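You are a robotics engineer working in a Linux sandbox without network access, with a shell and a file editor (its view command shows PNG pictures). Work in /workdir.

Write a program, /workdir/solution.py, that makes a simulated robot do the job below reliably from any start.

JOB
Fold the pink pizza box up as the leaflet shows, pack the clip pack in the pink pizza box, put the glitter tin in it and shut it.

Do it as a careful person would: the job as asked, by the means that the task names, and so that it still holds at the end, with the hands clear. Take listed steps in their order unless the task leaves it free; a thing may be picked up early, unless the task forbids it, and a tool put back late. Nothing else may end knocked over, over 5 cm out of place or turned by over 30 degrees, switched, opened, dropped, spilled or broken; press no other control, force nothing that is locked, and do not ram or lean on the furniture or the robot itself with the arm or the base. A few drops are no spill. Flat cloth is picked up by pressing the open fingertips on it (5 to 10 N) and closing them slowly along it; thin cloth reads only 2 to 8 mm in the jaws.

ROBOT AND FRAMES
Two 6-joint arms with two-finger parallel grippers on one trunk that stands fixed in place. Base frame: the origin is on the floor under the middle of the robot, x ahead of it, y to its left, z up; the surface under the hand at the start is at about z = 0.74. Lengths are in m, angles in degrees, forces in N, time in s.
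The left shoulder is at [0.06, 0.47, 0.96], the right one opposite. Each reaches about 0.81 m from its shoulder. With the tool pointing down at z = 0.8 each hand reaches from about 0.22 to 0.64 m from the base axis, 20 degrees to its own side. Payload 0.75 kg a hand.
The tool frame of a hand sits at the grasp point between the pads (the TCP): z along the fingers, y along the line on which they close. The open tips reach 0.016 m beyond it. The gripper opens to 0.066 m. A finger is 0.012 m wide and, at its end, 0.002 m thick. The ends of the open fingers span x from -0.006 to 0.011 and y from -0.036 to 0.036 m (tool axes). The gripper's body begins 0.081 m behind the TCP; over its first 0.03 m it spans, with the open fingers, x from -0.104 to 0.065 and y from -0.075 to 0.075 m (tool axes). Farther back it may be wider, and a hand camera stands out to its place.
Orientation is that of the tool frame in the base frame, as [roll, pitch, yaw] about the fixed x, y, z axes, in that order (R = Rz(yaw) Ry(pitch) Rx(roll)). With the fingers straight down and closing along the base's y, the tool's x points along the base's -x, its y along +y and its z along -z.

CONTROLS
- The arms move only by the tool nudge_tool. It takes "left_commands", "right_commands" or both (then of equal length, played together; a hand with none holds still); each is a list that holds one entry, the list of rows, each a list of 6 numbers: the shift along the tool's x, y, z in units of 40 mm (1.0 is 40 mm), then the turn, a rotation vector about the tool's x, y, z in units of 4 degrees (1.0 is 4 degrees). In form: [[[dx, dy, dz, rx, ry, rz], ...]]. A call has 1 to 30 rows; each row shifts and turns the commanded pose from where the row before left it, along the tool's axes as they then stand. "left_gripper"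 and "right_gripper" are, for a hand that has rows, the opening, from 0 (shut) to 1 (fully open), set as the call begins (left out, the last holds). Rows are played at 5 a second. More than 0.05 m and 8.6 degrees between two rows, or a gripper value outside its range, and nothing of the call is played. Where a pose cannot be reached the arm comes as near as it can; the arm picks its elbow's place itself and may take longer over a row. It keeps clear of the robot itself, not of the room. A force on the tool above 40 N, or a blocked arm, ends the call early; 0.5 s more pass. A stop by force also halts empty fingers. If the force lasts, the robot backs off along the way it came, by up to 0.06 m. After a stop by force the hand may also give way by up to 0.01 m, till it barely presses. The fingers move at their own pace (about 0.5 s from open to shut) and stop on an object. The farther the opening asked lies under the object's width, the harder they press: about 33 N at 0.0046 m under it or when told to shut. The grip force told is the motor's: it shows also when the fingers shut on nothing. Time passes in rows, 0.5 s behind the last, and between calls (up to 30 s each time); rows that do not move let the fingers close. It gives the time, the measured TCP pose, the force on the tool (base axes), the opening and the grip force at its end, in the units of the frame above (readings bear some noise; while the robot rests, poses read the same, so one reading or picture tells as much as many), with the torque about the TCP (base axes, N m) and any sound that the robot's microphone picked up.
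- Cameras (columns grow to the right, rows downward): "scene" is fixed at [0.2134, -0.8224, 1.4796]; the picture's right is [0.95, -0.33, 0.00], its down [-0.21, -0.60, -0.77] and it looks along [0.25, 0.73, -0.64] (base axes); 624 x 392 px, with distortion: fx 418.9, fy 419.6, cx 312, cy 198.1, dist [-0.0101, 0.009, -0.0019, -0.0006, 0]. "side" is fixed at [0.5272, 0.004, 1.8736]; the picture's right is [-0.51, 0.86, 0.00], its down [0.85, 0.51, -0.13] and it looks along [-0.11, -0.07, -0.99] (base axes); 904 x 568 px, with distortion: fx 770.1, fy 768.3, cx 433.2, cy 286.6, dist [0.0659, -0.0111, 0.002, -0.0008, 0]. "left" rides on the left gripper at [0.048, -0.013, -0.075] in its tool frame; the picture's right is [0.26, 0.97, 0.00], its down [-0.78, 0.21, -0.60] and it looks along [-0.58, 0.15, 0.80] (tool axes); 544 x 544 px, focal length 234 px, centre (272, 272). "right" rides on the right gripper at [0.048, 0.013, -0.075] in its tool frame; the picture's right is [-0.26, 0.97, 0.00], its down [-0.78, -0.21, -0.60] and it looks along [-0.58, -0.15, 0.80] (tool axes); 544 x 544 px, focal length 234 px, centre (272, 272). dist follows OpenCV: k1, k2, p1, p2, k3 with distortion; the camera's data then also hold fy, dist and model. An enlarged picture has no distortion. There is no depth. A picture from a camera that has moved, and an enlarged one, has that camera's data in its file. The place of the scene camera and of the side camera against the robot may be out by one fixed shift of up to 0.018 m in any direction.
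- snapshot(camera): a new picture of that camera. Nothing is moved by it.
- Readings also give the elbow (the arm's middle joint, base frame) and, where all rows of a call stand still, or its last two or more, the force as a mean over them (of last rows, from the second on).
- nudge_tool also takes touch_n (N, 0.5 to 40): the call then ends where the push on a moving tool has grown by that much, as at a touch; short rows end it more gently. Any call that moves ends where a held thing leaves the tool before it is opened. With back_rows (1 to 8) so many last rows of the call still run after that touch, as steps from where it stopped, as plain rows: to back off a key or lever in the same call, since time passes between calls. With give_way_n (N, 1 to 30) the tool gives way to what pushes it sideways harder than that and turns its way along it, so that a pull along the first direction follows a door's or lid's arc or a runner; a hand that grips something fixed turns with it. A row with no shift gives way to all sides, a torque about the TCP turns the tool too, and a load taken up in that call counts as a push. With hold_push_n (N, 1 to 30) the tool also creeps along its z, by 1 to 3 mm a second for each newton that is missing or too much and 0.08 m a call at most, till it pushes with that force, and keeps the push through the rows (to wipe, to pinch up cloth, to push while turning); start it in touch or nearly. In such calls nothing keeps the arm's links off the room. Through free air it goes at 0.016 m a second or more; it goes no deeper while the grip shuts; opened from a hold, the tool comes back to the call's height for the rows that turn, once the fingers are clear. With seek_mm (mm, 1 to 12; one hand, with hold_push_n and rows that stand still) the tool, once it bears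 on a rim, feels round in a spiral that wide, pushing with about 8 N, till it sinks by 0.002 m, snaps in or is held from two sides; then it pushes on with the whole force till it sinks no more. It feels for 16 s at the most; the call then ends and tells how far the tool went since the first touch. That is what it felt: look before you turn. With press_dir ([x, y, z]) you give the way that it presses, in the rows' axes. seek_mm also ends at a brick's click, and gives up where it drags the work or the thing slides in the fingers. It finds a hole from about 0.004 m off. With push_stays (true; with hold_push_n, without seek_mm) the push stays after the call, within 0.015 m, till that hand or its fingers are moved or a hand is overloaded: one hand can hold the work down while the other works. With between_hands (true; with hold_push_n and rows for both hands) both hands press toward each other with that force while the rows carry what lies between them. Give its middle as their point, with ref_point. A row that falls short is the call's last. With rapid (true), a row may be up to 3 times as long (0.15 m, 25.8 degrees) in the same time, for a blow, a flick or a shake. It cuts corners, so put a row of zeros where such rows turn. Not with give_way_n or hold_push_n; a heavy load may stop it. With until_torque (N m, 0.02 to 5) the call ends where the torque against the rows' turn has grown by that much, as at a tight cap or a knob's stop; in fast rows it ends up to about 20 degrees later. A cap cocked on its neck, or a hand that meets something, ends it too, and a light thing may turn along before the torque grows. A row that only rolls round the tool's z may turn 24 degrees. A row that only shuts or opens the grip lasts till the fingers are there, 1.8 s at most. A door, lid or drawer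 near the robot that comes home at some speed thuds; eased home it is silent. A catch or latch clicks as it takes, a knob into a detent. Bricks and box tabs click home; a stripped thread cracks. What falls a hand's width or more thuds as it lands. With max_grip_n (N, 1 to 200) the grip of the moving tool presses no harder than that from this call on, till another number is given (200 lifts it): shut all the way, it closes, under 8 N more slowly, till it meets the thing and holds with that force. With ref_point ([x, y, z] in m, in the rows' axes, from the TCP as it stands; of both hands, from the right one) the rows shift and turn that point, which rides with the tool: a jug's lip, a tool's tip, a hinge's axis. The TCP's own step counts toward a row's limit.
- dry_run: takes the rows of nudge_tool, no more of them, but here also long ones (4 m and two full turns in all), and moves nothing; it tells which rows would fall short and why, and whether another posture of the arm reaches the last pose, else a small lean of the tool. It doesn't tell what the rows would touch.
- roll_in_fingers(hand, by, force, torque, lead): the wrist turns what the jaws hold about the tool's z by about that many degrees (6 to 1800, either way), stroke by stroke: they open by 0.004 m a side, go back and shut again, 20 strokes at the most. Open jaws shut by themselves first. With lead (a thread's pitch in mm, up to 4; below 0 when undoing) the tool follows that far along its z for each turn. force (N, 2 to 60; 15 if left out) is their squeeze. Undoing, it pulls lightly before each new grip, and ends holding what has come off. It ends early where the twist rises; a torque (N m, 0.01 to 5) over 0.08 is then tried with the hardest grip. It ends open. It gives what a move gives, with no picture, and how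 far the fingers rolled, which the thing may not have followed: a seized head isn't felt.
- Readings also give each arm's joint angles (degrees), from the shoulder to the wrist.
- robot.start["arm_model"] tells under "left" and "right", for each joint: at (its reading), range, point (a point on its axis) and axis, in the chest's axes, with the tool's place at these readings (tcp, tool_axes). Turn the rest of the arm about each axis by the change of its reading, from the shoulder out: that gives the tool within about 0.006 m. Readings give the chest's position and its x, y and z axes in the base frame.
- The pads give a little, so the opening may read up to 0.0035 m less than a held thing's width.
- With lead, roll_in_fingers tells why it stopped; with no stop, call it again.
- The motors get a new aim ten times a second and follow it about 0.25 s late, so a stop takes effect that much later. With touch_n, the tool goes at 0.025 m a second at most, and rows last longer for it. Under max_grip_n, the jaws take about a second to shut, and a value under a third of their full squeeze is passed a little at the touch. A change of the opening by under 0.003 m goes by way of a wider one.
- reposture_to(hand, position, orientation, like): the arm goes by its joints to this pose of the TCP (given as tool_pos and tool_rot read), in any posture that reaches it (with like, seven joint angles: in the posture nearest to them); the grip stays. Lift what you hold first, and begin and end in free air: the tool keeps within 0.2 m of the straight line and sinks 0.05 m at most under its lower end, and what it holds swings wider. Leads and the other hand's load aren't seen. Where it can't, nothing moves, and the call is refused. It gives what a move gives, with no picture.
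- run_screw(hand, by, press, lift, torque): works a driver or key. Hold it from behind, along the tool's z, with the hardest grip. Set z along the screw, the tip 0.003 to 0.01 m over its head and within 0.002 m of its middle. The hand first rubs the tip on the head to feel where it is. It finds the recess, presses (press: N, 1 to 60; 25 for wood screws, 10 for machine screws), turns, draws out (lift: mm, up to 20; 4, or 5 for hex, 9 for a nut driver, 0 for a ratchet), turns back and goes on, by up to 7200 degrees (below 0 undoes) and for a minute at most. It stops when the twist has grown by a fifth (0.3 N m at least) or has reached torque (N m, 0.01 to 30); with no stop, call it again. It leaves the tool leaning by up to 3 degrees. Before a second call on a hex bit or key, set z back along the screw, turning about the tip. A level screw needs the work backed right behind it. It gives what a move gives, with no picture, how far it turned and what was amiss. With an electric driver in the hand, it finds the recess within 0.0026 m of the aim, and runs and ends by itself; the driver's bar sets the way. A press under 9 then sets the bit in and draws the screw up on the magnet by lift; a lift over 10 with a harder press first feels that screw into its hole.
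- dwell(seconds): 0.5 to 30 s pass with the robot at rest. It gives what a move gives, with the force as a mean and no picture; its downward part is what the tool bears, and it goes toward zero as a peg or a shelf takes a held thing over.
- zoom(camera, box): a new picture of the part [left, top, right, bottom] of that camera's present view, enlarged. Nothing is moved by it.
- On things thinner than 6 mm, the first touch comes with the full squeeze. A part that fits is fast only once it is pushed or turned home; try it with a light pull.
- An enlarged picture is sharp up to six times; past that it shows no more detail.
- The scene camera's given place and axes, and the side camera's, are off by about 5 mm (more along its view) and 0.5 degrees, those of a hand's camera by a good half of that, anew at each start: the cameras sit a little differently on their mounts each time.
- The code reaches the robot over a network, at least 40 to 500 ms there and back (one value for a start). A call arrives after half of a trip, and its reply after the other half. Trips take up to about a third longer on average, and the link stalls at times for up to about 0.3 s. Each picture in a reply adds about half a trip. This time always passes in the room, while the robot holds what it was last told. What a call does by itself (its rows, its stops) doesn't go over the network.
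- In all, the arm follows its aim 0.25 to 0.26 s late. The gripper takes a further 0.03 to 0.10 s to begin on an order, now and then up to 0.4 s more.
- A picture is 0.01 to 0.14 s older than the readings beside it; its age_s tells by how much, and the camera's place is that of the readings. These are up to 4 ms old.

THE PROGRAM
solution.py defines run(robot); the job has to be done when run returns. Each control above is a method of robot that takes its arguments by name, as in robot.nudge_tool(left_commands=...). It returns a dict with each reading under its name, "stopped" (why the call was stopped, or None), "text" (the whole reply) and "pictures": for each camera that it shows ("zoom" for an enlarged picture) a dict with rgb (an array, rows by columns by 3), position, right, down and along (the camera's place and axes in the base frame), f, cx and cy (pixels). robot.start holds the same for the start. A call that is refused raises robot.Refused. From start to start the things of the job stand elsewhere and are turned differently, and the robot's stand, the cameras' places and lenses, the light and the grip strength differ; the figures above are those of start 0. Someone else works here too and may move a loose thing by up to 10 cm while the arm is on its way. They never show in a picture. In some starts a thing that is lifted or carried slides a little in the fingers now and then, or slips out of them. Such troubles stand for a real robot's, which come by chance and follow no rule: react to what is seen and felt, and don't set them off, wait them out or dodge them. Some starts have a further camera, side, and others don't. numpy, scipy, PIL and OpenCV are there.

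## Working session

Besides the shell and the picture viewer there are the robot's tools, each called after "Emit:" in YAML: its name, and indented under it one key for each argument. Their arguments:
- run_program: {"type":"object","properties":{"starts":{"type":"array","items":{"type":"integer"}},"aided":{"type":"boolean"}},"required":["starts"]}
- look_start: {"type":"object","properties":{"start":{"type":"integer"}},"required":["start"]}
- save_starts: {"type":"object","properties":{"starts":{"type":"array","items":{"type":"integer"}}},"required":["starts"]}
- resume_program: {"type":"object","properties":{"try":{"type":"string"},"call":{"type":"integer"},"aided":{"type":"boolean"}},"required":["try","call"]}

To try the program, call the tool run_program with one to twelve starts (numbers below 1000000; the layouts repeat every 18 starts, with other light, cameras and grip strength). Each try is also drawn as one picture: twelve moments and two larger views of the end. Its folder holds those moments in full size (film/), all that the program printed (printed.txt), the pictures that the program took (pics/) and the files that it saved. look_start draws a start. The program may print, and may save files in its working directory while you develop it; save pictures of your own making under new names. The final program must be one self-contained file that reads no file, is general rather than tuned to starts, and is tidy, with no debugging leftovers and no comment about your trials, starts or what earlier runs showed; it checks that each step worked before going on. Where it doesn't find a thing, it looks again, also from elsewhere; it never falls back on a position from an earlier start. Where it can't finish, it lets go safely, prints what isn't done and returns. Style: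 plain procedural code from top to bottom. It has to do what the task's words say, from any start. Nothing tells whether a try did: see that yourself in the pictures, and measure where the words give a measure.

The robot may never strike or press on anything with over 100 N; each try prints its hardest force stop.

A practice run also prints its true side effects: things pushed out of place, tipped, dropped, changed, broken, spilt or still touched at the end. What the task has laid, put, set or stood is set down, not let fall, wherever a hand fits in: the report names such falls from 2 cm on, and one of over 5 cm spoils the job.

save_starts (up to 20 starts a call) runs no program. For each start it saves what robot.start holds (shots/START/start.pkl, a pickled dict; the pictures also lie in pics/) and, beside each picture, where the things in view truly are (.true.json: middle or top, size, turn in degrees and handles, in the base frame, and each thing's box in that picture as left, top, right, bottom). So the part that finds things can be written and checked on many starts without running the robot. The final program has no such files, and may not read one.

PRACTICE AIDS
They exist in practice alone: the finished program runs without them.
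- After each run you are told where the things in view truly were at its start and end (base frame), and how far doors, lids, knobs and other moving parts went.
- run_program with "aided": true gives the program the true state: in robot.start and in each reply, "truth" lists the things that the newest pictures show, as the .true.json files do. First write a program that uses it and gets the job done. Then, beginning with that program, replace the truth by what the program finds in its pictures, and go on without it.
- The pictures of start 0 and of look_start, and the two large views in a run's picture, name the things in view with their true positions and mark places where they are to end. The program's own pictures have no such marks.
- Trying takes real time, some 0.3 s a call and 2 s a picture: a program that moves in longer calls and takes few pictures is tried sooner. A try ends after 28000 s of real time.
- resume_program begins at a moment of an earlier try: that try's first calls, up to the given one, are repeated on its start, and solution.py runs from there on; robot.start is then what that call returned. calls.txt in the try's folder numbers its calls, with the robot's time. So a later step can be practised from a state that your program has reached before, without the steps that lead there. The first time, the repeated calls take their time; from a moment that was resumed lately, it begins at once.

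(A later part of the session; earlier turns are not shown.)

```bash
cd /workdir && cat dev/arm.py dev/box.py
```

```text
import numpy as np
import cv2
from scipy.spatial.transform import Rotation

HANDS = ('left', 'right')
SIDE = {'left': 1, 'right': -1}
JOINTS = [0, 1, 3, 4, 5, 6]
DEADBAND = np.radians([0.10, 0.07, 0.38, 0.14, 0.17, 0.15])
STIFFNESS = np.array([80.0, 240.0, 260.0, 65.0, 110.0, 30.0])
TIP = np.array([0.0025, 0.0, 0.016])
EX, EY, EZ = np.eye(3)
ARM = {}
WORLD = {}


class GiveUp(Exception):
    pass


def turn(vector):
    return cv2.Rodrigues(np.asarray(vector, float))[0]


def turn_of(matrix):
    return Rotation.from_matrix(matrix).as_rotvec()


def about(axis, degrees):
    return turn(np.asarray(axis, float) * np.radians(degrees))


def unit(vector):
    vector = np.asarray(vector, float)
    return vector / np.linalg.norm(vector)


def cross(a, b):
    return np.stack([a[..., 1] * b[..., 2] - a[..., 2] * b[..., 1],
                     a[..., 2] * b[..., 0] - a[..., 0] * b[..., 2],
                     a[..., 0] * b[..., 1] - a[..., 1] * b[..., 0]], -1)


def chain(hand, q):
    """Pose of the fingertips, and axis and point of each joint, at joint angles q."""
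    arm = ARM[hand]
    R, t, axes, points = np.eye(3), np.zeros(3), [], []
    for axis, point, angle in zip(arm['axes'], arm['points'], q - arm['at']):
        axes.append(R @ axis)
        points.append(R @ point + t)
        step = turn(axis * angle)
        t = t + R @ (point - step @ point)
        R = R @ step
    return R @ arm['tip'] + t, R @ arm['tool'], np.array(axes), np.array(points)


def solve_joints(hand, pose, seed):
    """Joint angles for a fingertip pose, and by how much they miss it."""
    q = seed.copy()
    for _ in range(40):
        p, R, axes, points = chain(hand, q)
        miss = np.r_[pose[0] - p, 0.3 * turn_of(pose[1] @ R.T)]
        if np.abs(miss).max() < 2e-6:
            break
        J = np.vstack([cross(axes, p - points).T, 0.3 * axes.T])
        step = np.linalg.solve(J.T @ J + 1e-6 * np.eye(6), J.T @ miss)
        stuck = np.clip(q + step * 1e-3, *ARM[hand]['limits']) == q
        if stuck.any():
            J = J * ~stuck
            step = np.linalg.solve(J.T @ J + 1e-3 * np.eye(6), J.T @ miss)
            if np.abs(step).max() < 1e-4:
                break
        q = np.clip(q + step * min(1, 0.3 / (np.abs(step).max() + 1e-12)), *ARM[hand]['limits'])
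    return q, np.abs(miss).max()


def take_readings(reply):
    WORLD['reply'] = reply
    for hand in HANDS:
        R = Rotation.from_euler('xyz', reply[hand + '_tool_rot'], degrees=True).as_matrix()
        read = np.radians(np.array(reply[hand + '_joint angles'])[JOINTS])
        fine, _ = solve_joints(hand, (np.array(reply[hand + '_tool_pos']) + R @ TIP, R), read)
        ARM[hand]['q'] = fine if np.abs(fine - read).max() < 0.004 else read
        ARM[hand]['width'] = reply[hand + '_gripper_width']
        ARM[hand]['force'] = np.array(reply.get(hand + '_mean force', reply[hand + '_force']))


def set_up(robot):
    WORLD['robot'] = robot
    chest = np.array(robot.start['chest position'])
    for hand in HANDS:
        model = robot.start['arm_model'][hand]
        axes = np.array(model['axis'])[JOINTS]
        tool = Rotation.from_matrix(np.array(model['tool_axes']).T).as_matrix()
        limits = np.radians(np.array(model['range'])[JOINTS].T + [[4], [-4]])
        limits[0, 2] = np.radians(24)
        ARM[hand] = {'at': np.radians(np.array(model['at'])[JOINTS]), 'tool': tool, 'limits': limits,
                     'axes': axes / np.linalg.norm(axes, axis=1)[:, None],
                     'points': np.array(model['point'])[JOINTS] + chest,
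                     'tip': np.array(model['tcp']) + chest + tool @ TIP,
                     'offset': np.zeros(6), 'mount': np.zeros(6), 'foot': np.zeros(6), 'lean': np.zeros(6),
                     'bias': np.zeros(6), 'push': np.zeros(3), 'grip': 0.066}
    take_readings(robot.start)
    for hand in HANDS:
        ARM[hand]['aim'] = ARM[hand]['q'].copy()
        ARM[hand]['sent'] = ARM[hand]['q'].copy()


def true_pose(hand, q=None):
    """Calibrated fingertip pose at joint readings q (the present ones if left out)."""
    arm = ARM[hand]
    p, R = chain(hand, (arm['q'] if q is None else q) + arm['offset'])[:2]
    F, foot = turn(arm['foot'][3:]), arm['points'][1]
    return F @ (p - foot) + foot + arm['foot'][:3], F @ R


def joints_for(hand, pose, seed):
    """Joint readings at which the fingertips truly have this pose, and the miss."""
    arm = ARM[hand]
    F, foot = turn(arm['foot'][3:]), arm['points'][1]
    q, miss = solve_joints(hand, (F.T @ (pose[0] - arm['foot'][:3] - foot) + foot, F.T @ pose[1]), seed + arm['offset'])
    return q - arm['offset'], miss


def aimed(hand):
    return true_pose(hand, ARM[hand]['aim'])


def jump(hand, q):
    """Go to q by the joints; this also fixes the robot's commanded pose to a known one."""
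    p, R = chain(hand, q)[:2]
    like = np.insert(np.degrees(q), 2, 0.0)
    reply = WORLD['robot'].reposture_to(hand=hand, position=list(map(float, p - R @ TIP)), like=list(map(float, like)),
                                        orientation=list(map(float, Rotation.from_matrix(R).as_euler('xyz', degrees=True))))
    take_readings(reply)
    ARM[hand].update(aim=q.copy(), sent=q.copy(), lean=np.zeros(6), bias=np.zeros(6), push=np.zeros(3))


def order_for(hand, q, push):
    """The joint command that brings the arm to q, against its sag and friction, and makes the tips push."""
    arm = ARM[hand]
    p, _, axes, points = chain(hand, q)
    masses = ((0.8, (points[1] + points[2]) / 2, 2), (0.7, (points[2] + points[4]) / 2, 3),
              (0.9, 0.65 * points[4] + 0.35 * p, 3))
    weight = np.zeros(6)
    for mass, centre, joints in masses:
        weight[1:joints] += cross(axes, centre - points)[1:joints, 2] * mass * -9.8
    load = cross(axes, p - points) @ push
    band = DEADBAND + np.radians([0, 0.095 * abs(weight[1] + 0.5 * load[1]), 0, 0, 0, 0])
    arm['lean'] = np.clip(arm['lean'] + 6 * (q - arm['aim']) / band, -1, 1)
    arm['aim'] = q
    band[1:3] /= 1 + (push[2] / 16) ** 4
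    return q + arm['lean'] * band - np.radians(0.13) * weight + load / STIFFNESS + arm['bias']


def row_between(hand, q, q2):
    (p, R), (p2, R2) = chain(hand, q)[:2], chain(hand, q2)[:2]
    shift = R.T @ (p2 - R2 @ TIP - p + R @ TIP)
    return list(map(float, np.r_[shift / 0.04, np.degrees(turn_of(R.T @ R2)) / 4]))


def play(paths, grip=None, rest=0, push=None, restore=True, **options):
    """Play joint paths, one row for each entry; push gives the force that the tips exert at the end."""
    count = max(len(path) for path in paths.values()) + rest
    sent = {}
    for hand, path in paths.items():
        arm, sent[hand] = ARM[hand], []
        forces = np.array((push or {}).get(hand, arm['push']), float)
        if forces.ndim == 1:
            forces = np.linspace(arm['push'], forces, len(path) + 1)[1:]
        for k in range(count):
            sent[hand].append(order_for(hand, path[min(k, len(path) - 1)], forces[min(k, len(forces) - 1)]))
        arm['push'] = forces[-1]
    rows = {hand: [] for hand in paths}
    for k in range(count):
        for parts in range(1, 99):
            marks = {hand: np.linspace(ARM[hand]['sent'], sent[hand][k], parts + 1) for hand in paths}
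            steps = {hand: [row_between(hand, a, b) for a, b in zip(marks[hand], marks[hand][1:])] for hand in paths}
            if all(np.linalg.norm(row[:3]) < 1.15 and np.linalg.norm(row[3:]) < 2.14 for hand in paths for row in steps[hand]):
                break
        for hand in paths:
            rows[hand] += steps[hand]
            ARM[hand]['sent'] = sent[hand][k]
    for first in range(0, max(map(len, rows.values())), 30):
        call = dict(options)
        for hand in paths:
            call[hand + '_commands'] = [rows[hand][first:first + 30]]
            if grip and hand in grip and abs(np.clip(grip[hand], 0, 0.066) - ARM[hand]['grip']) > 0.0032:
                ARM[hand]['grip'] = float(np.clip(grip[hand], 0, 0.066))
                call[hand + '_gripper'] = ARM[hand]['grip'] / 0.066
        reply = WORLD['robot'].nudge_tool(**call)
        take_readings(reply)
        odd = [line for line in reply['text'].split('\n') if 'out of reach' in line]
        if reply['stopped'] or odd:
            print('CUT', (reply['stopped'] or '')[:80], odd, sys._getframe(2).f_code.co_name, sys._getframe(2).f_lineno)
            others = {hand: (ARM[hand]['aim'], ARM[hand]['push']) for hand in HANDS if hand not in paths and reply['stopped']}
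            for hand in list(paths) + list(others):
                ARM[hand].update(aim=ARM[hand]['q'].copy(), lean=np.zeros(6), push=np.zeros(3))
                ARM[hand]['sent'] = order_for(hand, ARM[hand]['aim'], np.zeros(3))
            for hand, (aim, force) in others.items():
                if force.any() and restore:
                    say('lost', hand)
                    play({hand: [aim]}, push={hand: force}, restore=False)
                    say('again', hand)
            return False
    return True


def line(hand, poses, step=0.02, twist=6.0, start=None):
    """Joint path along straight lines through fingertip poses."""
    q = ARM[hand]['aim'] if start is None else start
    p, R = true_pose(hand, q)
    path = []
    for p2, R2 in poses:
        spin = turn_of(R2 @ R.T)
        count = int(max(1, np.ceil(np.linalg.norm(p2 - p) / step - 1e-3), np.ceil(np.degrees(np.linalg.norm(spin)) / twist - 1e-3)))
        for k in range(1, count + 1):
            q, miss = joints_for(hand, (p + (p2 - p) * k / count, turn(spin * k / count) @ R), q)
            if miss > 0.015:
                raise GiveUp('the %s hand cannot reach the box' % hand)
            path.append(q)
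        p, R = p2, R2
    return path


def sweep(hand, goal, start=None):
    """Joint path straight in the joints to the joint angles goal."""
    start = ARM[hand]['aim'] if start is None else start
    marks = [chain(hand, start + (goal - start) * k / 8)[:2] for k in range(9)]
    count = max(max(np.linalg.norm(b[0] - a[0]) / 0.025, np.degrees(np.linalg.norm(turn_of(b[1] @ a[1].T))) / 6.0)
                for a, b in zip(marks, marks[1:]))
    count = int(max(1, np.ceil(8 * count)))
    return [start + (goal - start) * k / count for k in range(1, count + 1)]


def posture(hand, pose):
    """Joint angles for a pose with the elbow up and the wrist not flipped."""
    arm = ARM[hand]
    way = pose[0] - arm['points'][1]
    best = None
    for roll in (0, -100, 100):
        seed = np.radians([-SIDE[hand] * np.degrees(np.arctan2(way[1], way[0])), 25, 85, 0, 55, roll])
        q, miss = joints_for(hand, pose, seed)
        if miss < 0.001 and abs(q[3]) < np.radians(110):
            return q
    return best


def ease(hand, poses):
    """How well the arm gets through these poses: 1 when far from a stretched elbow or straight wrist, under 0 not at all."""
    q, worst = posture(hand, poses[0]), 1.0
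    if q is None:
        return -9.0
    for pose in poses:
        before = q
        q, miss = joints_for(hand, pose, q)
        if miss > 0.001 or q[4] * before[4] < 0:
            return -5.0
        angles = np.degrees(q)
        worst = min(worst, (abs(angles[4]) - 4) / 14, (angles[2] - 24) / 12, (66 - angles[1]) / 6, (168 - max(abs(angles[3]), abs(angles[5]))) / 15)
    return worst


def tool_axes(pointing, camera_side):
    """Tool orientation from the way the fingers point and the side on which the camera sits."""
    z = unit(pointing)
    x = unit(camera_side - z * (z @ camera_side))
    return np.column_stack([x, np.cross(z, x), z])


def radial(hand, point):
    return unit((np.asarray(point) - ARM[hand]['points'][1]) * [1, 1, 0])


def leaning(hand, point, tilt, roll=0.0, skew=0.0):
    """Orientation with the fingers down, tilted away from the shoulder and rolled about themselves."""
    out = about(EZ, skew) @ radial(hand, point)
    R = tool_axes(out * np.sin(np.radians(tilt)) - EZ * np.cos(np.radians(tilt)), -out)
    return R @ about(EZ, roll)


def move(hand, poses, step=0.02, twist=6.0, grip=None, rest=0, push=None, **options):
    return play({hand: line(hand, poses, step, twist)}, None if grip is None else {hand: grip}, rest,
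                None if push is None else {hand: push}, **options)


def trim(hand):
    """After a move in free air, take what the joints missed into the next commands."""
    arm = ARM[hand]
    arm['bias'] = arm['bias'] + 0.6 * np.clip(arm['aim'] - arm['q'], -0.02, 0.02) * (np.abs(arm['lean']) > 0.9)


TABLE = 0.74
BOX = {'pose': np.zeros(3), 'angles': {}}


def mirrored(points, side):
    return [(side * u, v) for u, v in points]


def both_halves(points):
    return points + mirrored(points, -1)[::-1]


# The blank in mm: u runs away from the robot, v toward the front wall. Parent, hinge point, hinge axis, outline.
PANELS = {
    'base': (None, None, None, both_halves([(101.5, -106.5), (101.5, 106.5)])),
    'front': ('base', (0, 106.5), (1, 0), both_halves([(101.5, 106.5), (103, 114), (103, 155.7)])),
    'top': ('front', (0, 155.7), (1, 0), both_halves([(99, 155.7), (99, 162.4)])),
    'inner': ('top', (0, 162.4), (1, 0),
              both_halves([(99, 162.4), (96, 209.5), (73, 209.5), (71, 212.5), (41, 212.5), (39, 209.5)])),
    'back': ('base', (0, -106.5), (-1, 0), both_halves([(102, -155.8), (102, -106.5)])),
    'lid': ('back', (0, -155.8), (-1, 0), both_halves([(98, -359), (98, -155.8)])),
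    'flap': ('lid', (0, -359), (-1, 0), both_halves([(81, -400.5), (93, -359)]))}
for NAME, SIGN in (('far', 1), ('near', -1)):
    PANELS[NAME] = ('base', (SIGN * 101.5, 0), (0, -SIGN),
                    mirrored([(101.5, -103.2), (150.7, -103.2), (150.7, 103.2), (101.5, 103.2)], SIGN))
    PANELS[NAME + ' front ear'] = (NAME, (0, 103.2), (1, 0),
                                   mirrored([(104.5, 103.2), (149, 103.2), (149, 143.5), (139, 163), (104.5, 163)], SIGN))
    PANELS[NAME + ' back ear'] = (NAME, (0, -103.2), (-1, 0),
                                  mirrored([(104.5, -103.2), (104.5, -159.5), (139, -159.5), (149, -139), (149, -103.2)], SIGN))
    PANELS[NAME + ' wing'] = ('lid', (SIGN * 97, 0), (0, -SIGN),
                              mirrored([(98, -162), (98, -352), (138.5, -337), (138.5, -207), (131, -191), (122, -178),
                                        (113, -168.5), (106, -163.5)], SIGN))
SIGNS = {'far': 1, 'near': -1}


def way(u, v, z):
    return turn([0, 0, BOX['pose'][2]]) @ np.array([u, v, z], float)


def at(u, v, z):
    return way(u, v, z) / 1000 + [BOX['pose'][0], BOX['pose'][1], TABLE]


def frames(pose, angles):
    """For each panel, the matrix and offset that take a point of the flat blank (mm) to the base frame."""
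    found = {'base': (turn([0, 0, pose[2]]) / 1000, np.array([pose[0], pose[1], TABLE]))}
    for name, (parent, point, axis, _) in PANELS.items():
        if parent:
            (M, t), hinge, R = found[parent], np.r_[point, 1.5], about(np.r_[axis, 0], angles.get(name, 0))
            found[name] = (M @ R, t + M @ (hinge - R @ hinge))
    return found


def on(panel, point, changes=None):
    """Where a point of the flat blank is, with the hinges as last seen but for these changes."""
    M, t = frames(BOX['pose'], {**BOX['angles'], **(changes or {})})[panel]
    return M @ np.array(point, float) + t


def project(picture, points):
    d = np.asarray(points) - np.array(picture['position'])
    z = np.maximum(d @ np.array(picture['along']), 1e-4)
    x, y = d @ np.array(picture['right']) / z, d @ np.array(picture['down']) / z
    if picture.get('dist') is not None:
        k1, k2, p1, p2, k3 = picture['dist']
        r = np.minimum(x * x + y * y, 2)
        g = 1 + k1 * r + k2 * r * r + k3 * r ** 3
        x, y = x * g + 2 * p1 * x * y + p2 * (r + 2 * x * x), y * g + p1 * (r + 2 * y * y) + 2 * p2 * x * y
    return np.stack([picture['f'] * x + picture['cx'], picture.get('fy', picture['f']) * y + picture['cy']], -1)
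```

```bash
cd /workdir && cat dev/moves.py
```

```text
TOP_ROLL = 40.0
# The leading fingertip's v and z, the tool's roll, the opening and the downward force, as the inner wall is rolled down.
ROLL_PATH = [(100, 91, -38.5, 50, 1), (87, 84, -38.5, 50, 2.4), (81, 76, -40, 50, 3.4), (78, 68, -32.5, 50, 3.4),
             (88, 61, -38, 28, 6), (88, 44, -35, 28, 10), (74.5, 39, -9.4, 40, 3.4), (77, 27, 3, 34, 3.4), (80, 18, -1, 29, 2)]
# Distance from the lid's hinge, angle of the back wall and of the lid, tilt of the tool, forward and downward force.
LID_STATES = [(120, 60, 28, 50, 1, 0), (60, 64, 24, 50, 2, 0), (24, 68, 20, 50, 2, 0), (24, 80, 22, 50, 2, 0),
              (24, 91, 27, 48, 3, 1), (25, 92, 42, 44, 3, 4), (30, 91, 54, 40, 3, 4), (50, 90, 62, 36, 3, 3),
              (80, 90, 67, 32, 2, 2), (115, 90, 71, 30, 1, 1.5), (150, 90, 74, 30, 1, 1), (150, 90, 84, 30, 0, 2),
              (160, 90, 90, 30, 0, 10)]


def lifted(pose, height):
    return np.array([pose[0][0], pose[0][1], max(pose[0][2], TABLE + height)]), pose[1]


def rise(hand, height):
    """Take the load off the tips and lift them to this height over the table."""
    p, R = lifted(aimed(hand), height)
    if aimed(hand)[0][2] < TABLE + height - 0.005:
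        back = next((d for d in (0, 0.01, 0.02) if joints_for(hand, (p - radial(hand, p) * d, R), ARM[hand]['aim'])[1] < 0.0005), 0.03)
        move(hand, [(p - radial(hand, p) * back, R)], step=0.025, push=np.zeros((1, 3)))


def fly(hand, pose, height=0.11):
    """Bring the hand through free air to this height over a pose."""
    rise(hand, height)
    q = posture(hand, lifted(pose, height))
    if q is None:
        raise GiveUp('the %s hand cannot reach %s' % (hand, np.round(pose[0], 3)))
    jump(hand, q)


def overview(hand, u, v, **known):
    """Look at the box from above this point of it, with the jaws out of the way."""
    R = leaning(hand, at(u, v, 0), 27)
    fly(hand, (at(u, v, 0) - R[:, 2] * 0.2, R), 0.11)
    if ARM[hand]['grip'] < 0.06:
        move(hand, [aimed(hand)], grip=0.066, max_grip_n=200)
    look(hand, **known)


def park(hand):
    point = np.array([0.33, SIDE[hand] * 0.3 - 0.1, TABLE + 0.18])
    fly(hand, (point, leaning(hand, point, 15)))


def from_shoulder(hand, point):
    return np.linalg.norm((point - ARM[hand]['points'][1])[:2])


def tip_down(R):
    """How far the lowest corner of the fingertips lies under their middle."""
    return 0.001 * abs(R[2, 2]) + 0.005 * abs(R[2, 0]) + 0.002 * abs(R[2, 1])


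def hold(hand, point, R, force=18, width=0.05):
    """Press the fingertips on flat card."""
    pose = (point + EZ * tip_down(R), R)
    fly(hand, pose)
    move(hand, [(pose[0] + EZ * 0.015, R), (pose[0] + EZ * 0.005, R), pose], step=0.03, grip=width)
    move(hand, [pose], push=[0, 0, -0.5 * force])
    move(hand, [pose], push=[0, 0, -np.clip(1.5 * force + 3 - ARM[hand]['force'][2], 0.2 * force, force + 4)])
    say('hold', hand)


def jaws(inner, out, R, roll, width):
    """Pose with the inner fingertip at a point and the tool rolled about it, so that the outer fingertip lifts."""
    spin = about(cross(out, EZ), roll)
    return inner + spin @ out * width / 2, spin @ R


def set_after(angle):
    """The angle at which a crease stays after it was bent this far."""
    return max(0.0, 0.58 * (angle - 14))


def stroke_plan(length, rest, inset, goal):
    """Flap angle, roll and opening, degree by degree, while the outer finger carries a flap's edge round its hinge."""
    steps, depth = [], length * np.sin(np.radians(rest))
    for angle in np.arange(rest, goal + 1):
        x, z = inset + length * np.cos(np.radians(angle)), length * np.sin(np.radians(angle))
        roll = np.degrees(np.arctan2(z, x) - np.arcsin(min(1, depth / np.hypot(x, z))))
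        roll = min(TOP_ROLL, max(roll, TOP_ROLL * (angle - rest) / max(100 - rest, 35), steps[-1][1] if steps else 0))
        width = x * np.cos(np.radians(roll)) + z * np.sin(np.radians(roll))
        if width < 0.002:
            break
        if angle - roll > 90:
            width = inset * np.sin(np.radians(angle)) / np.sin(np.radians(angle - roll))
        steps.append((angle, roll, width))
        if roll == TOP_ROLL and angle < 84:
            break
    return np.array(steps)


def bear(hand, inner, out, R, width, force):
    """Stand the inner fingertip on the card; gives the push to ask for so that it presses with this force."""
    move(hand, [jaws(inner + EZ * 0.012, out, R, -2, width)], step=0.02, twist=7.5, grip=width, max_grip_n=200)
    poses = [jaws(inner + EZ * height, out, R, -2, width) for height in (0.005, 0.001, 0, 0)]
    move(hand, poses, push=np.outer([0, 0, -8, -15], EZ))
    WORLD['borne'] = ARM[hand]['force'][2], local(true_pose(hand)[0])[2]
    return float(np.clip(18 + force - ARM[hand]['force'][2], 8, force + 5))


def first_stroke(hand, hinge, out, R, length, force, squeeze, pull, short):
    """Lift a flat-lying flap by its edge, with the inner fingertip standing on the card."""
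    inset = 0.007 if pull is None else 0.012
    inner, width = hinge - out * inset + EZ * (0.003 + tip_down(R)), inset + length
    press = bear(hand, inner, out, R, min(0.066, width + 0.009), force)
    if pull is None:
        move(hand, [jaws(inner, out, R, -2, width + 0.009)], push=[0, 0, -press])
        move(hand, [jaws(inner, out, R, -2, width)], grip=width - 0.016, max_grip_n=squeeze, rest=2)
        rolls, pull = [-4.4, -4.4, -1.4], 0
    else:
        inner, width = inner + out * 0.002, width - 0.002
        follow(hand, [jaws(inner, out, R, roll, width) for roll in (-2, -2, -4.2, -4.2, -2.4, -2.4)],
               [-EZ * press - out * pull * part for part in (0, 0, 0, 0.4, 0.8, 1)], grip={hand: width - 0.001})
        rolls = []
    say('caught', hand)
    rolls += list(np.linspace(0, 33, 7)[1:])
    follow(hand, [jaws(inner, out, R, roll, width - 0.002) for roll in rolls], [-EZ * press - out * pull],
           grip={hand: length - short}, max_grip_n=squeeze)
    return inner


def ease_off(hand, inner, out, R):
    """Take the load off the rolled fingers, open them and lift them clear."""
    roll, width = np.degrees(np.arcsin(-true_pose(hand)[1][:, 2] @ -out)), ARM[hand]['width']
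    count = 1 + int((0.066 - width) / np.interp(from_shoulder(hand, inner), [0.3, 0.45], [0.02, 0.066]))
    inner = inner + EZ * 0.002
    move(hand, [jaws(inner, out, R, roll, width)], push=[0, 0, -8], max_grip_n=6)
    for part in np.arange(1, count + 1) / count:
        opening = width + (0.066 - width) * part
        move(hand, [jaws(inner, out, R, roll * (1 - 0.4 * part), opening)], step=0.04, twist=8.4, grip=opening)
    move(hand, [jaws(inner + EZ * 0.006, out, R, roll * 0.4, 0.066), jaws(inner + EZ * 0.048, out, R, 0, 0.066)],
         step=0.03, twist=8.4, push=np.zeros((1, 3)), max_grip_n=200)


def stroke(hand, inner, out, R, steps, force):
    """One stroke, with the inner fingertip standing on the card while the outer one carries the flap's edge."""
    press = bear(hand, inner, out, R, min(0.066, steps[0, 2] + 0.009), force)
    if not move(hand, [jaws(inner, out, R, -2, steps[0, 2])], grip=steps[0, 2] - (0.016 if steps[0, 0] < 12 else 0.008),
                push=[0, 0, -press], max_grip_n=12, rest=2):
        return steps[0, 0]
    shift, done = max(ARM[hand]['width'] - steps[0, 2] - 0.002, -0.005), 0
    upright = int(np.argmax(steps[:, 1] > steps[-1, 1] - 0.1))
    ends = [upright] + [int(k) for k in np.linspace(upright, len(steps) - 1, 1 + int(np.ceil((len(steps) - upright - 4) / 28)))[1:]]
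    for end in ends:
        rows = np.linspace(done, end, 3 if done else 7).astype(int)[1:]
        poses = [jaws(inner, out, R, steps[k, 1], steps[k, 2] + shift) for k in rows]
        if not move(hand, poses, twist=8.4, grip=min(ARM[hand]['grip'], steps[end, 2] + shift - 0.006), max_grip_n=15):
            WORLD['cut'] = True
            break
        done = end
        if ARM[hand]['width'] > steps[end, 2] + shift + 0.005:
            break
    say('a%.0f w%.0f P%.0f' % (steps[done, 0], steps[done, 2] * 1000, press), hand)
    return steps[done, 0]


def stroke_tool(hand, inner, out, steps):
    """The tool's orientation, as upright as the arm's reach allows, for a stroke."""
    along, choices = cross(EZ, out), []
    for tilt in (0, 0.08, -0.08, 0.15, -0.15, 0.3, -0.3, 0.45, -0.45):
        for side in (1, -1):
            R = tool_axes(along * tilt - EZ, along * side)
            some = [(0, -2, steps[0, 2])] + list(steps[::8]) + [steps[-1]]
            choices.append(([jaws(inner, out, R, 0, 0)] + [jaws(inner, out, R, roll, width) for _, roll, width in some],
                            abs(tilt) * (3 if steps[0, 0] < 5 else 1) + 0.2 * (R[:, 0] @ aimed(hand)[1][:, 0] < 0)))
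    return easiest(hand, choices, least=0.3 if steps[0, 0] > 50 else -1)[0][1]


# Squeeze, inward pull and by how much the jaws aim under the flap's length, for one try after the other.
PINCHES = [(10, 10, 0.003), (12, None, 0.009), (8, 12, 0.003)]


def crease(hand, name, spot, goal):
    """Bend a flat-lying flap up, stroke by stroke, until it stays at the goal angle."""
    point, axis, outline = PANELS[name][1:]
    outward = np.array([-axis[1], axis[0]])
    length = max((np.array(outline) - point) @ outward) / 1000
    place = np.array(point) + spot * np.abs(axis)
    force = np.interp(from_shoulder(hand, at(*place, 0)), [0.25, 0.45], [24, 29])
    expected, pinches, strokes = 0, 0, 0
    while pinches < 18 and strokes < 10:
        rest, out = max(0, BOX['angles'].get(name, 0)), way(*outward, 0)
        if rest > goal:
            return True
        inset = 0.009 if rest < 5 else min(0.058 - length * np.cos(np.radians(rest)), length + 0.002)
        steps = stroke_plan(length, rest, inset, 38 if rest < 5 else min(176, goal / 0.58 + 32))
        try:
            R = stroke_tool(hand, at(*place, 3) - out * inset, out, steps)
        except GiveUp:
            if rest < 45:
                raise
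            return False
        if not pinches + strokes or R[:, 0] @ aimed(hand)[1][:, 0] < 0.5:
            fly(hand, (at(*place, 0), R), 0.06)
            look(hand)
            out = way(*outward, 0)
        if rest < 5:
            pinch = PINCHES[(pinches + 2 * (VAR % 2)) % len(PINCHES)]
            inner = first_stroke(hand, at(*place, 0), out, R, length, force, *pinch)
            say('first %s F%.0f z%.1f G%.0f' % (pinch, *WORLD['borne'], WORLD['reply'].get(hand + '_grip_force', 0)), hand)
            expected, pinches = 12, pinches + 1
        else:
            inner = at(*place, 3) - out * inset + EZ * tip_down(R)
            expected = max(expected, set_after(stroke(hand, inner, out, R, steps, force - 4 * (rest > 12))))
            strokes += 1
        ease_off(hand, inner, out, R)
        if WORLD.pop('cut', False): force -= 3
        look(hand, expect={name: expected}); say('SEEN')
    raise GiveUp('the %s does not stay up' % name)


def follow(hand, poses, forces, **options):
    """One row for each pose, with the tips pushing as given."""
    return play({hand: line(hand, poses, step=1, twist=90)}, push={hand: np.array(forces)}, **options)


def against(point, normal, R, depth):
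    """Pose at which the shut fingers touch a point from behind the normal, this far up from their tips."""
    n = R.T @ normal
    n[2] = 0
    n = unit(n)
    reach = abs(n[1]) * (0.002 + 0.41 * depth) + abs(n[0]) * (0.005 + (0.2 if n[0] > 0 else 0.38) * depth)
    return point + R @ (EZ * depth - n * reach), R


# Balls that cover the gripper's body, cameras and wrist: x, y, z from the fingertips and radius, in mm.
BULK = np.array([[0, 60, -102, 27], [0, -60, -102, 27], [0, 0, -90, 38], [42, 0, -100, 28], [-65, 0, -132, 33],
                 [-103, 0, -132, 33], [-5, 0, -160, 48], [0, 0, -216, 48], [0, 0, -45, 36]]) / 1000


def balls(pose):
    return BULK[:, :3] @ pose[1].T + pose[0]


def room(hand, pose, alone=False):
    """The least gap between the hand's body and the other hand, the table or the robot's stand."""
    mine, radii = balls(pose), BULK[:, 3]
    other = balls(aimed(HANDS[hand == 'left']))
    between = np.linalg.norm(mine[:, None] - other, axis=2) - radii[:, None] - radii
    stand = np.maximum(mine[:, 0] - 0.168, mine[:, 2] - 0.9) - radii
    return min(between.min() - 0.015 + alone, stand.min(), (mine[:-1, 2] - radii[:-1]).min() - TABLE + 0.01)


def easiest(hand, choices, shared=None, alone=False, least=-1.0):
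    """Of several lists of poses, each with a cost, the one that suits the arm best."""
    best, chosen = least, None
    for poses, cost in sorted(choices, key=lambda choice: choice[1]):
        some = poses[::max(1, len(poses) // 4)] + poses[-1:]
        score = min(1, min(room(hand, pose, alone) for pose in poses[:shared]) / 0.015) - cost
        if score > best:
            score = min(score, ease(hand, some) - cost)
        if score > best:
            best, chosen = score, poses
    if chosen is None:
        for poses, cost in choices[:2 * (least < 0)]: print(np.array([room(hand, p) * 1000 for p in poses]), np.array([ease(hand, [p]) for p in poses]), [np.degrees(posture(hand, p)).round() for p in (poses[0], poses[-1]) if posture(hand, p) is not None])
        raise GiveUp('the %s hand cannot reach the box' % hand)
    best < 0.4 and print('easiest', hand, sys._getframe(1).f_code.co_name, [c[0] is chosen for c in choices].index(True), '%.2f room %.0f ease %.2f' % (best, 1000 * min(room(hand, p, alone) for p in chosen[:shared]), ease(hand, chosen)))
    return chosen


def pin(hand, v, lean=35, force=22):
    """Hold the blank still with the open fingertips, the hand leaning out of the other one's way."""
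    choices = []
    for u in (0, 25, 50):
        for tilt in (25, 35, 45):
            for skew in (0, 25, -25):
                R = leaning(hand, at(u, v, 3), tilt, 0, skew)
                choices.append(([(at(u, v, 3), R)], abs(skew - SIDE[hand] * -25) / 200 + abs(tilt - lean) / 100 + u / 200))
    hold(hand, *easiest(hand, choices)[0], force, 0.066)


def fold_ear(hand, side, end, goal):
    """Sweep an ear round its hinge with the shut fingertips."""
    ear, s = side + (' front ear' if end > 0 else ' back ear'), SIGNS[side]
    angles = np.r_[BOX['angles'].get(ear, 0) - 22, np.linspace(BOX['angles'].get(ear, 0), goal, 11)]
    edge = [on(ear, (s * 149, end * 138, 0), {ear: angle}) for angle in angles]
    normals = [unit(on(ear, (s * 149, end * 138, 1), {ear: angle}) - point) for angle, point in zip(angles, edge)]
    choices = []
    for tilt in (0, 8, 16, 24, 32, 40):
        for skew in (0, 35, -35):
            for roll in (0, 60, -60, 120, -120):
                R = leaning(hand, edge[5], tilt, roll, skew)
                choices.append(([against(point, normal, R, 0.022) for point, normal in zip(edge, normals)], tilt / 60))
    poses = easiest(hand, choices)
    fly(hand, poses[0], 0.08)
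    move(hand, poses[:1], step=0.025, grip=0)
    follow(hand, poses[1:], [normal * angle / 80 for angle, normal in zip(angles, normals)][1:], rest=1)
    say(ab(ear), hand)
    move(hand, [poses[-3], lifted(poses[-5], 0.09)], step=0.025, push=np.zeros((1, 3)))


def wall_point(distance, front, bend):
    """Point on the outside of the inner wall, and its inward normal, with the front wall and the roll at these angles."""
    angles = {'front': front, 'top': bend / 2, 'inner': bend / 2}
    point = on('inner', (0, 162.4 + distance, 0), angles)
    return point, unit(on('inner', (0, 162.4 + distance, 1), angles) - point)


def raise_front(hand, other):
    """While the other hand lifts the blank by its far wall, get under the front wall; then bend it up."""
    states = [(front, 13) for front in (13, 24, 36, 48, 60, 72, 82)]
    choices = []
    for skew in (0, 15, -15, 30):
        out = about(EZ, skew) @ way(0, -1, 0)
        R = tool_axes(out - EZ * 1.1, -out)
        poses = [(at(40, 228, 17), R), (at(40, 200, 15), R)]
        poses += [(wall_point(33, *state)[0] - wall_point(33, *state)[1] * 0.004 + way(0.04, 0, 0), R) for state in states]
        choices.append((poses, abs(skew) / 100))
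    poses = easiest(hand, choices)
    forces = [wall_point(33, *state)[1] * 1.5 for state in states]
    fly(hand, poses[0], 0.06)
    held, spin = aimed(other), about(way(0, -1, 0), 10)
    raised = at(-101.5, 0, 0) + spin @ (held[0] - at(-101.5, 0, 0)) + EZ * 0.012, spin @ held[1]
    move(other, [raised], step=0.012, twist=3, push=np.zeros((1, 3)))
    say('lifted', other)
    move(hand, poses[:2], step=0.015, grip=0, rest=1)
    say('under', hand)
    move(other, [held], step=0.012, twist=3, push=[0, 0, 0])
    move(other, [held], push=[0, 0, -12])
    say('set', other)
    follow(hand, poses[2:], forces, rest=1)
    say('raised', hand)
    back = poses[-4][0] + way(0, 0.03, 0.03), poses[0][1]
    move(hand, [poses[-3], poses[-4], back], step=0.025, push=np.zeros((1, 3)))


def roll_front(hand):
    """One fingertip brings the inner wall over the ears and down while the other one stays before the front wall."""
    front, bend = BOX['angles']['front'], BOX['angles']['top'] + BOX['angles']['inner']
    if bend < 60:
        stages = [(wall_point(40, angle, max(bend, least))[0], -38.5, 0.05) for angle, least in np.linspace((front, 0), (66, 24), 3)]
        path = ROLL_PATH
    else:
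        stages = [(on('front', (0, 146, 0), {'front': angle}) + way(0, -0.046, 0.042), -42, 0.062) for angle in np.linspace(front, 86, 5)]
        path = ROLL_PATH[4:]
    stages += [(at(0, v, z), roll, width / 1000) for v, z, roll, width, _ in path]
    choices = []
    for side in (1, -1):
        for tilt in (0, 0.15, 0.3, 0.45):
            R = tool_axes(way(tilt, 0, -1), way(side, 0, 0))
            poses = [jaws(lead, way(0, 1, 0), R, roll, width) for lead, roll, width in stages]
            choices.append(([(poses[0][0] + way(0, 0.022, 0), poses[0][1])] + poses + [(at(0, 102, 12), R)], tilt))
    poses = easiest(hand, choices)
    fly(hand, (poses[0][0] + way(0, 0.015, 0), poses[0][1]), 0.12)
    move(hand, poses[:1], step=0.02, grip=stages[0][2], max_grip_n=200)
    follow(hand, poses[1:6], [way(0, -0.4 * k, -0.15 * k * k * (bend < 60)) for k in range(5)], rest=1)
    say('r5', hand)
    for pose, stage in zip(poses[6:-1], ROLL_PATH[-len(poses[6:-1]):]):
        move(hand, [pose], step=0.008, twist=5, grip=stage[3] / 1000, push=way(0, -1.2, -stage[4]))
        say('r', hand)
        if true_pose(hand)[0][2] > pose[0][2] + 0.016:
            return None
    return poses[-1][1]


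def seat_tabs(hand, R):
    """Squeeze the foot of the rolled wall, rocking the fingers so that the tabs ride over the floor and drop in."""
    def pose(roll, width, height=12):
        return jaws(at(0, 108, height), way(0, -1, 0), R, roll, width)
    move(hand, [pose(-3, 0.022)], grip=0, max_grip_n=200, push=np.zeros((1, 3)), rest=2)
    say('shut', hand)
    for roll in (7, -5, 10, -6, 12, -8, 14, -9, 14, -10):
        move(hand, [pose(roll, ARM[hand]['width'])], twist=4, rest=1)
        say('rock%d' % roll, hand)
        if roll < 0 and ARM[hand]['width'] < 0.0096:
            break
    move(hand, [pose(-5, ARM[hand]['width'], 12)], max_grip_n=8, push=[0, 0, -8], rest=1)
    say('down', hand)
    move(hand, [pose(-3, ARM[hand]['width'], 12)], max_grip_n=200, push=np.zeros((1, 3)), rest=1)
    say('level', hand)


def grasp_wall(hand, choices, press, goals):
    """Take an upright wall between the fingers from above, and slide the box to a pose by it."""
    pose = easiest(hand, [([pose] + [carried(pose, goal) for goal in goals], cost) for pose, cost in choices])[0]
    fly(hand, pose, 0.09)
    move(hand, [(pose[0] - pose[1][:, 2] * 0.035, pose[1]), pose], step=0.02, grip=0.05, max_grip_n=200)
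    move(hand, [pose], grip=0, max_grip_n=30, rest=2)
    say('grasp', hand)
    slide(hand, goals[0], press)


def grasp_front(hand, *goals):
    grasp_wall(hand, [((at(u, 103.2, 30), tool_axes(way(tilt, 0, -1), way(side, 0, 0))), tilt + abs(u) / 200)
                      for u in (0, -30) for tilt in (0, 0.15, 0.3, 0.45) for side in (1, -1)], 8, goals)


def grasp_side(hand, side, goal, press):
    grasp_wall(hand, [((at(SIGNS[side] * 101.5, -35, 32), tool_axes(way(0, tilt, -1), way(0, -1, 0))), abs(tilt - 0.6))
                      for tilt in (0.7, 0.6, 0.45, 0.3)], press, [goal])


def let_go(hand, width, height):
    pose = aimed(hand)
    move(hand, [pose], grip=width, max_grip_n=200, push=np.zeros((1, 3)))
    move(hand, [(pose[0] - pose[1][:, 2] * 0.035, pose[1])])
    rise(hand, height)


def lid_point(distance, back, lid):
    angles = {'back': back, 'lid': lid}
    point = on('lid', (0, -155.8 - distance, 0), angles)
    return point, unit(on('lid', (0, -155.8 - distance, 1), angles) - point)


def backstop(hand):
    """Stand the open fingertips on the table before the front wall, so that the box cannot slide forward."""
    point = at(0, 115, 0)
    choices = [([(point, tool_axes(way(0, -np.tan(np.radians(tilt)), -1) + way(lean, 0, 0), way(0, 1, 0)))], abs(tilt - 38) / 50 + abs(lean))
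               for tilt in (30, 38, 46) for lean in (0, -0.1, 0.1)]
    hold(hand, point, easiest(hand, choices)[0][1], 10, 0.066)


def lid_path(hand, rest, count):
    """Poses and forces with which the shut fingertips push the lid over from behind."""
    states = [(185, back, lid, 50, 0, 0) for back, lid in np.linspace(rest, (55, 30), 5)] + LID_STATES[:count]
    choices = []
    for skew in (0, -20, -40):
        out = about(EZ, skew) @ way(0, 1, 0)
        poses = [(lid_point(*state[:3])[0] - lid_point(*state[:3])[1] * 0.004, tool_axes(out * np.tan(np.radians(state[3])) - EZ, out))
                 for state in states]
        under = lid_point(203, *rest)[0] + way(0, 0.012, -0.022)
        choices.append(([(under - way(0, 0.045, 0), poses[0][1]), (under, poses[0][1])] + poses[1:], -skew / 100))
    return easiest(hand, choices, 12), [np.zeros(3)] + [way(0, state[4], -state[5]) for state in states]


def raise_back(hand, other):
    """While the other hand tips the box by its front wall, get under the lid; then push the back wall upright."""
    poses, forces = lid_path(hand, (13, 7), 5)
    fly(hand, (poses[0][0] - way(0, 0.03, 0), poses[0][1]), 0.12)
    held, edge, spin = aimed(other), at(0, 108, 0), about(way(-1, 0, 0), 27)
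    move(other, [(edge + spin @ (held[0] - edge), spin @ held[1])], twist=3.5, push=np.zeros((1, 3)), rest=2)
    say('tipped', other)
    shot(hand, 'scene')
    move(hand, [(poses[0][0] - way(0, 0.03, 0), poses[0][1]), (poses[1][0] + way(0, 0.02, 0), poses[1][1])], step=0.02, grip=0, max_grip_n=200)
    say('under', hand)
    move(other, [held], twist=3.5)
    move(other, [held], push=[0, 0, -8])
    say('set', other)
    move(hand, poses[2:10], step=0.03)
    move(hand, poses[10:], step=0.008, push=forces[-1], rest=1)
    say('upright', hand)
    move(hand, poses[-2:4:-1] + [(poses[5][0] - way(0, 0.13, 0), poses[5][1])], step=0.025, push=np.zeros((1, 3)))
    rise(hand, 0.25)


def shut_lid(hand, other):
    """Push the lid over from behind, near its hinge so that the back wall comes upright first, and press it down."""
    poses, forces = lid_path(hand, (BOX['angles']['back'], BOX['angles']['lid']), None)
    fly(hand, poses[0], 0.25)
    move(hand, poses[:10], step=0.03, grip=0, max_grip_n=200)
    say('lid', hand)
    for pose, force in zip(poses[10:-2], forces[10:]):
        move(hand, [pose], step=0.012, push=force)
        say('lid', hand)
    rise(other, 0.075)
    R = aimed(other)[1]
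    move(other, [(at(0, 135, 72), R)], grip=0)
    move(other, [(at(0, 91, 72), R)], step=0.012)
    say('guide', other)
    move(hand, [poses[-2]], step=0.008, push=forces[-2], rest=1)
    say('in', hand)
    move(other, [(at(0, 140, 80), R)])
    move(hand, [poses[-1]], step=0.008, push=forces[-1], rest=2)
    say('press', hand)
    move(hand, [lifted(poses[-1], 0.075)], step=0.008, push=np.zeros(3))
    rise(hand, 0.12)
    say('free', hand)


def carried(pose, goal):
    """Where a pose comes to lie when it moves with the box to a new place."""
    spin = turn([0, 0, goal[2] - BOX['pose'][2]])
    return spin @ (pose[0] - at(0, 0, 0)) + [goal[0], goal[1], TABLE], spin @ pose[1]


def slide(hand, goal, press):
    """Slide the box to a pose with the hand that holds one of its walls, and press it on the table there."""
    pose = carried(aimed(hand), goal)
    move(hand, [pose], step=0.02, twist=4, push=np.zeros((1, 3)), rest=1)
    if press:
        move(hand, [pose], push=[0, 0, -press])
    BOX['pose'] = np.array(goal, float)


def stow(hand, centre, yaw, width, spots):
    """Carry a flat thing from the tray into the box."""
    choices = []
    for tilt in (0, 0.15, 0.3, 0.45, 0.6):
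        for turned in yaw:
            along = about(EZ, turned) @ EX
            for spot, heading in spots:
                for side in (1, -1):
                    ahead = about(EZ, heading) @ way(1, 0, 0)
                    take = (centre * [1, 1, 0] + EZ * (TABLE + 0.014), tool_axes(along * tilt - EZ, along * side))
                    put = (at(*spot, 10), tool_axes(ahead * tilt - EZ, ahead * side))
                    choices.append(([take, lifted(take, 0.09), lifted(put, 0.09), put], tilt))
    take, over, above, put = easiest(hand, choices)
    fly(hand, take, 0.08)
    move(hand, [take], step=0.015, grip=0.066, max_grip_n=200, rest=1)
    move(hand, [take], grip=0, max_grip_n=20, rest=3)
    say('take', hand)
    move(hand, [over, above], step=0.025, twist=8)
    move(hand, [put], step=0.015, rest=1)
    say('put', hand)
    move(hand, [put], grip=0.066, max_grip_n=200)
    rise(hand, 0.1)
```

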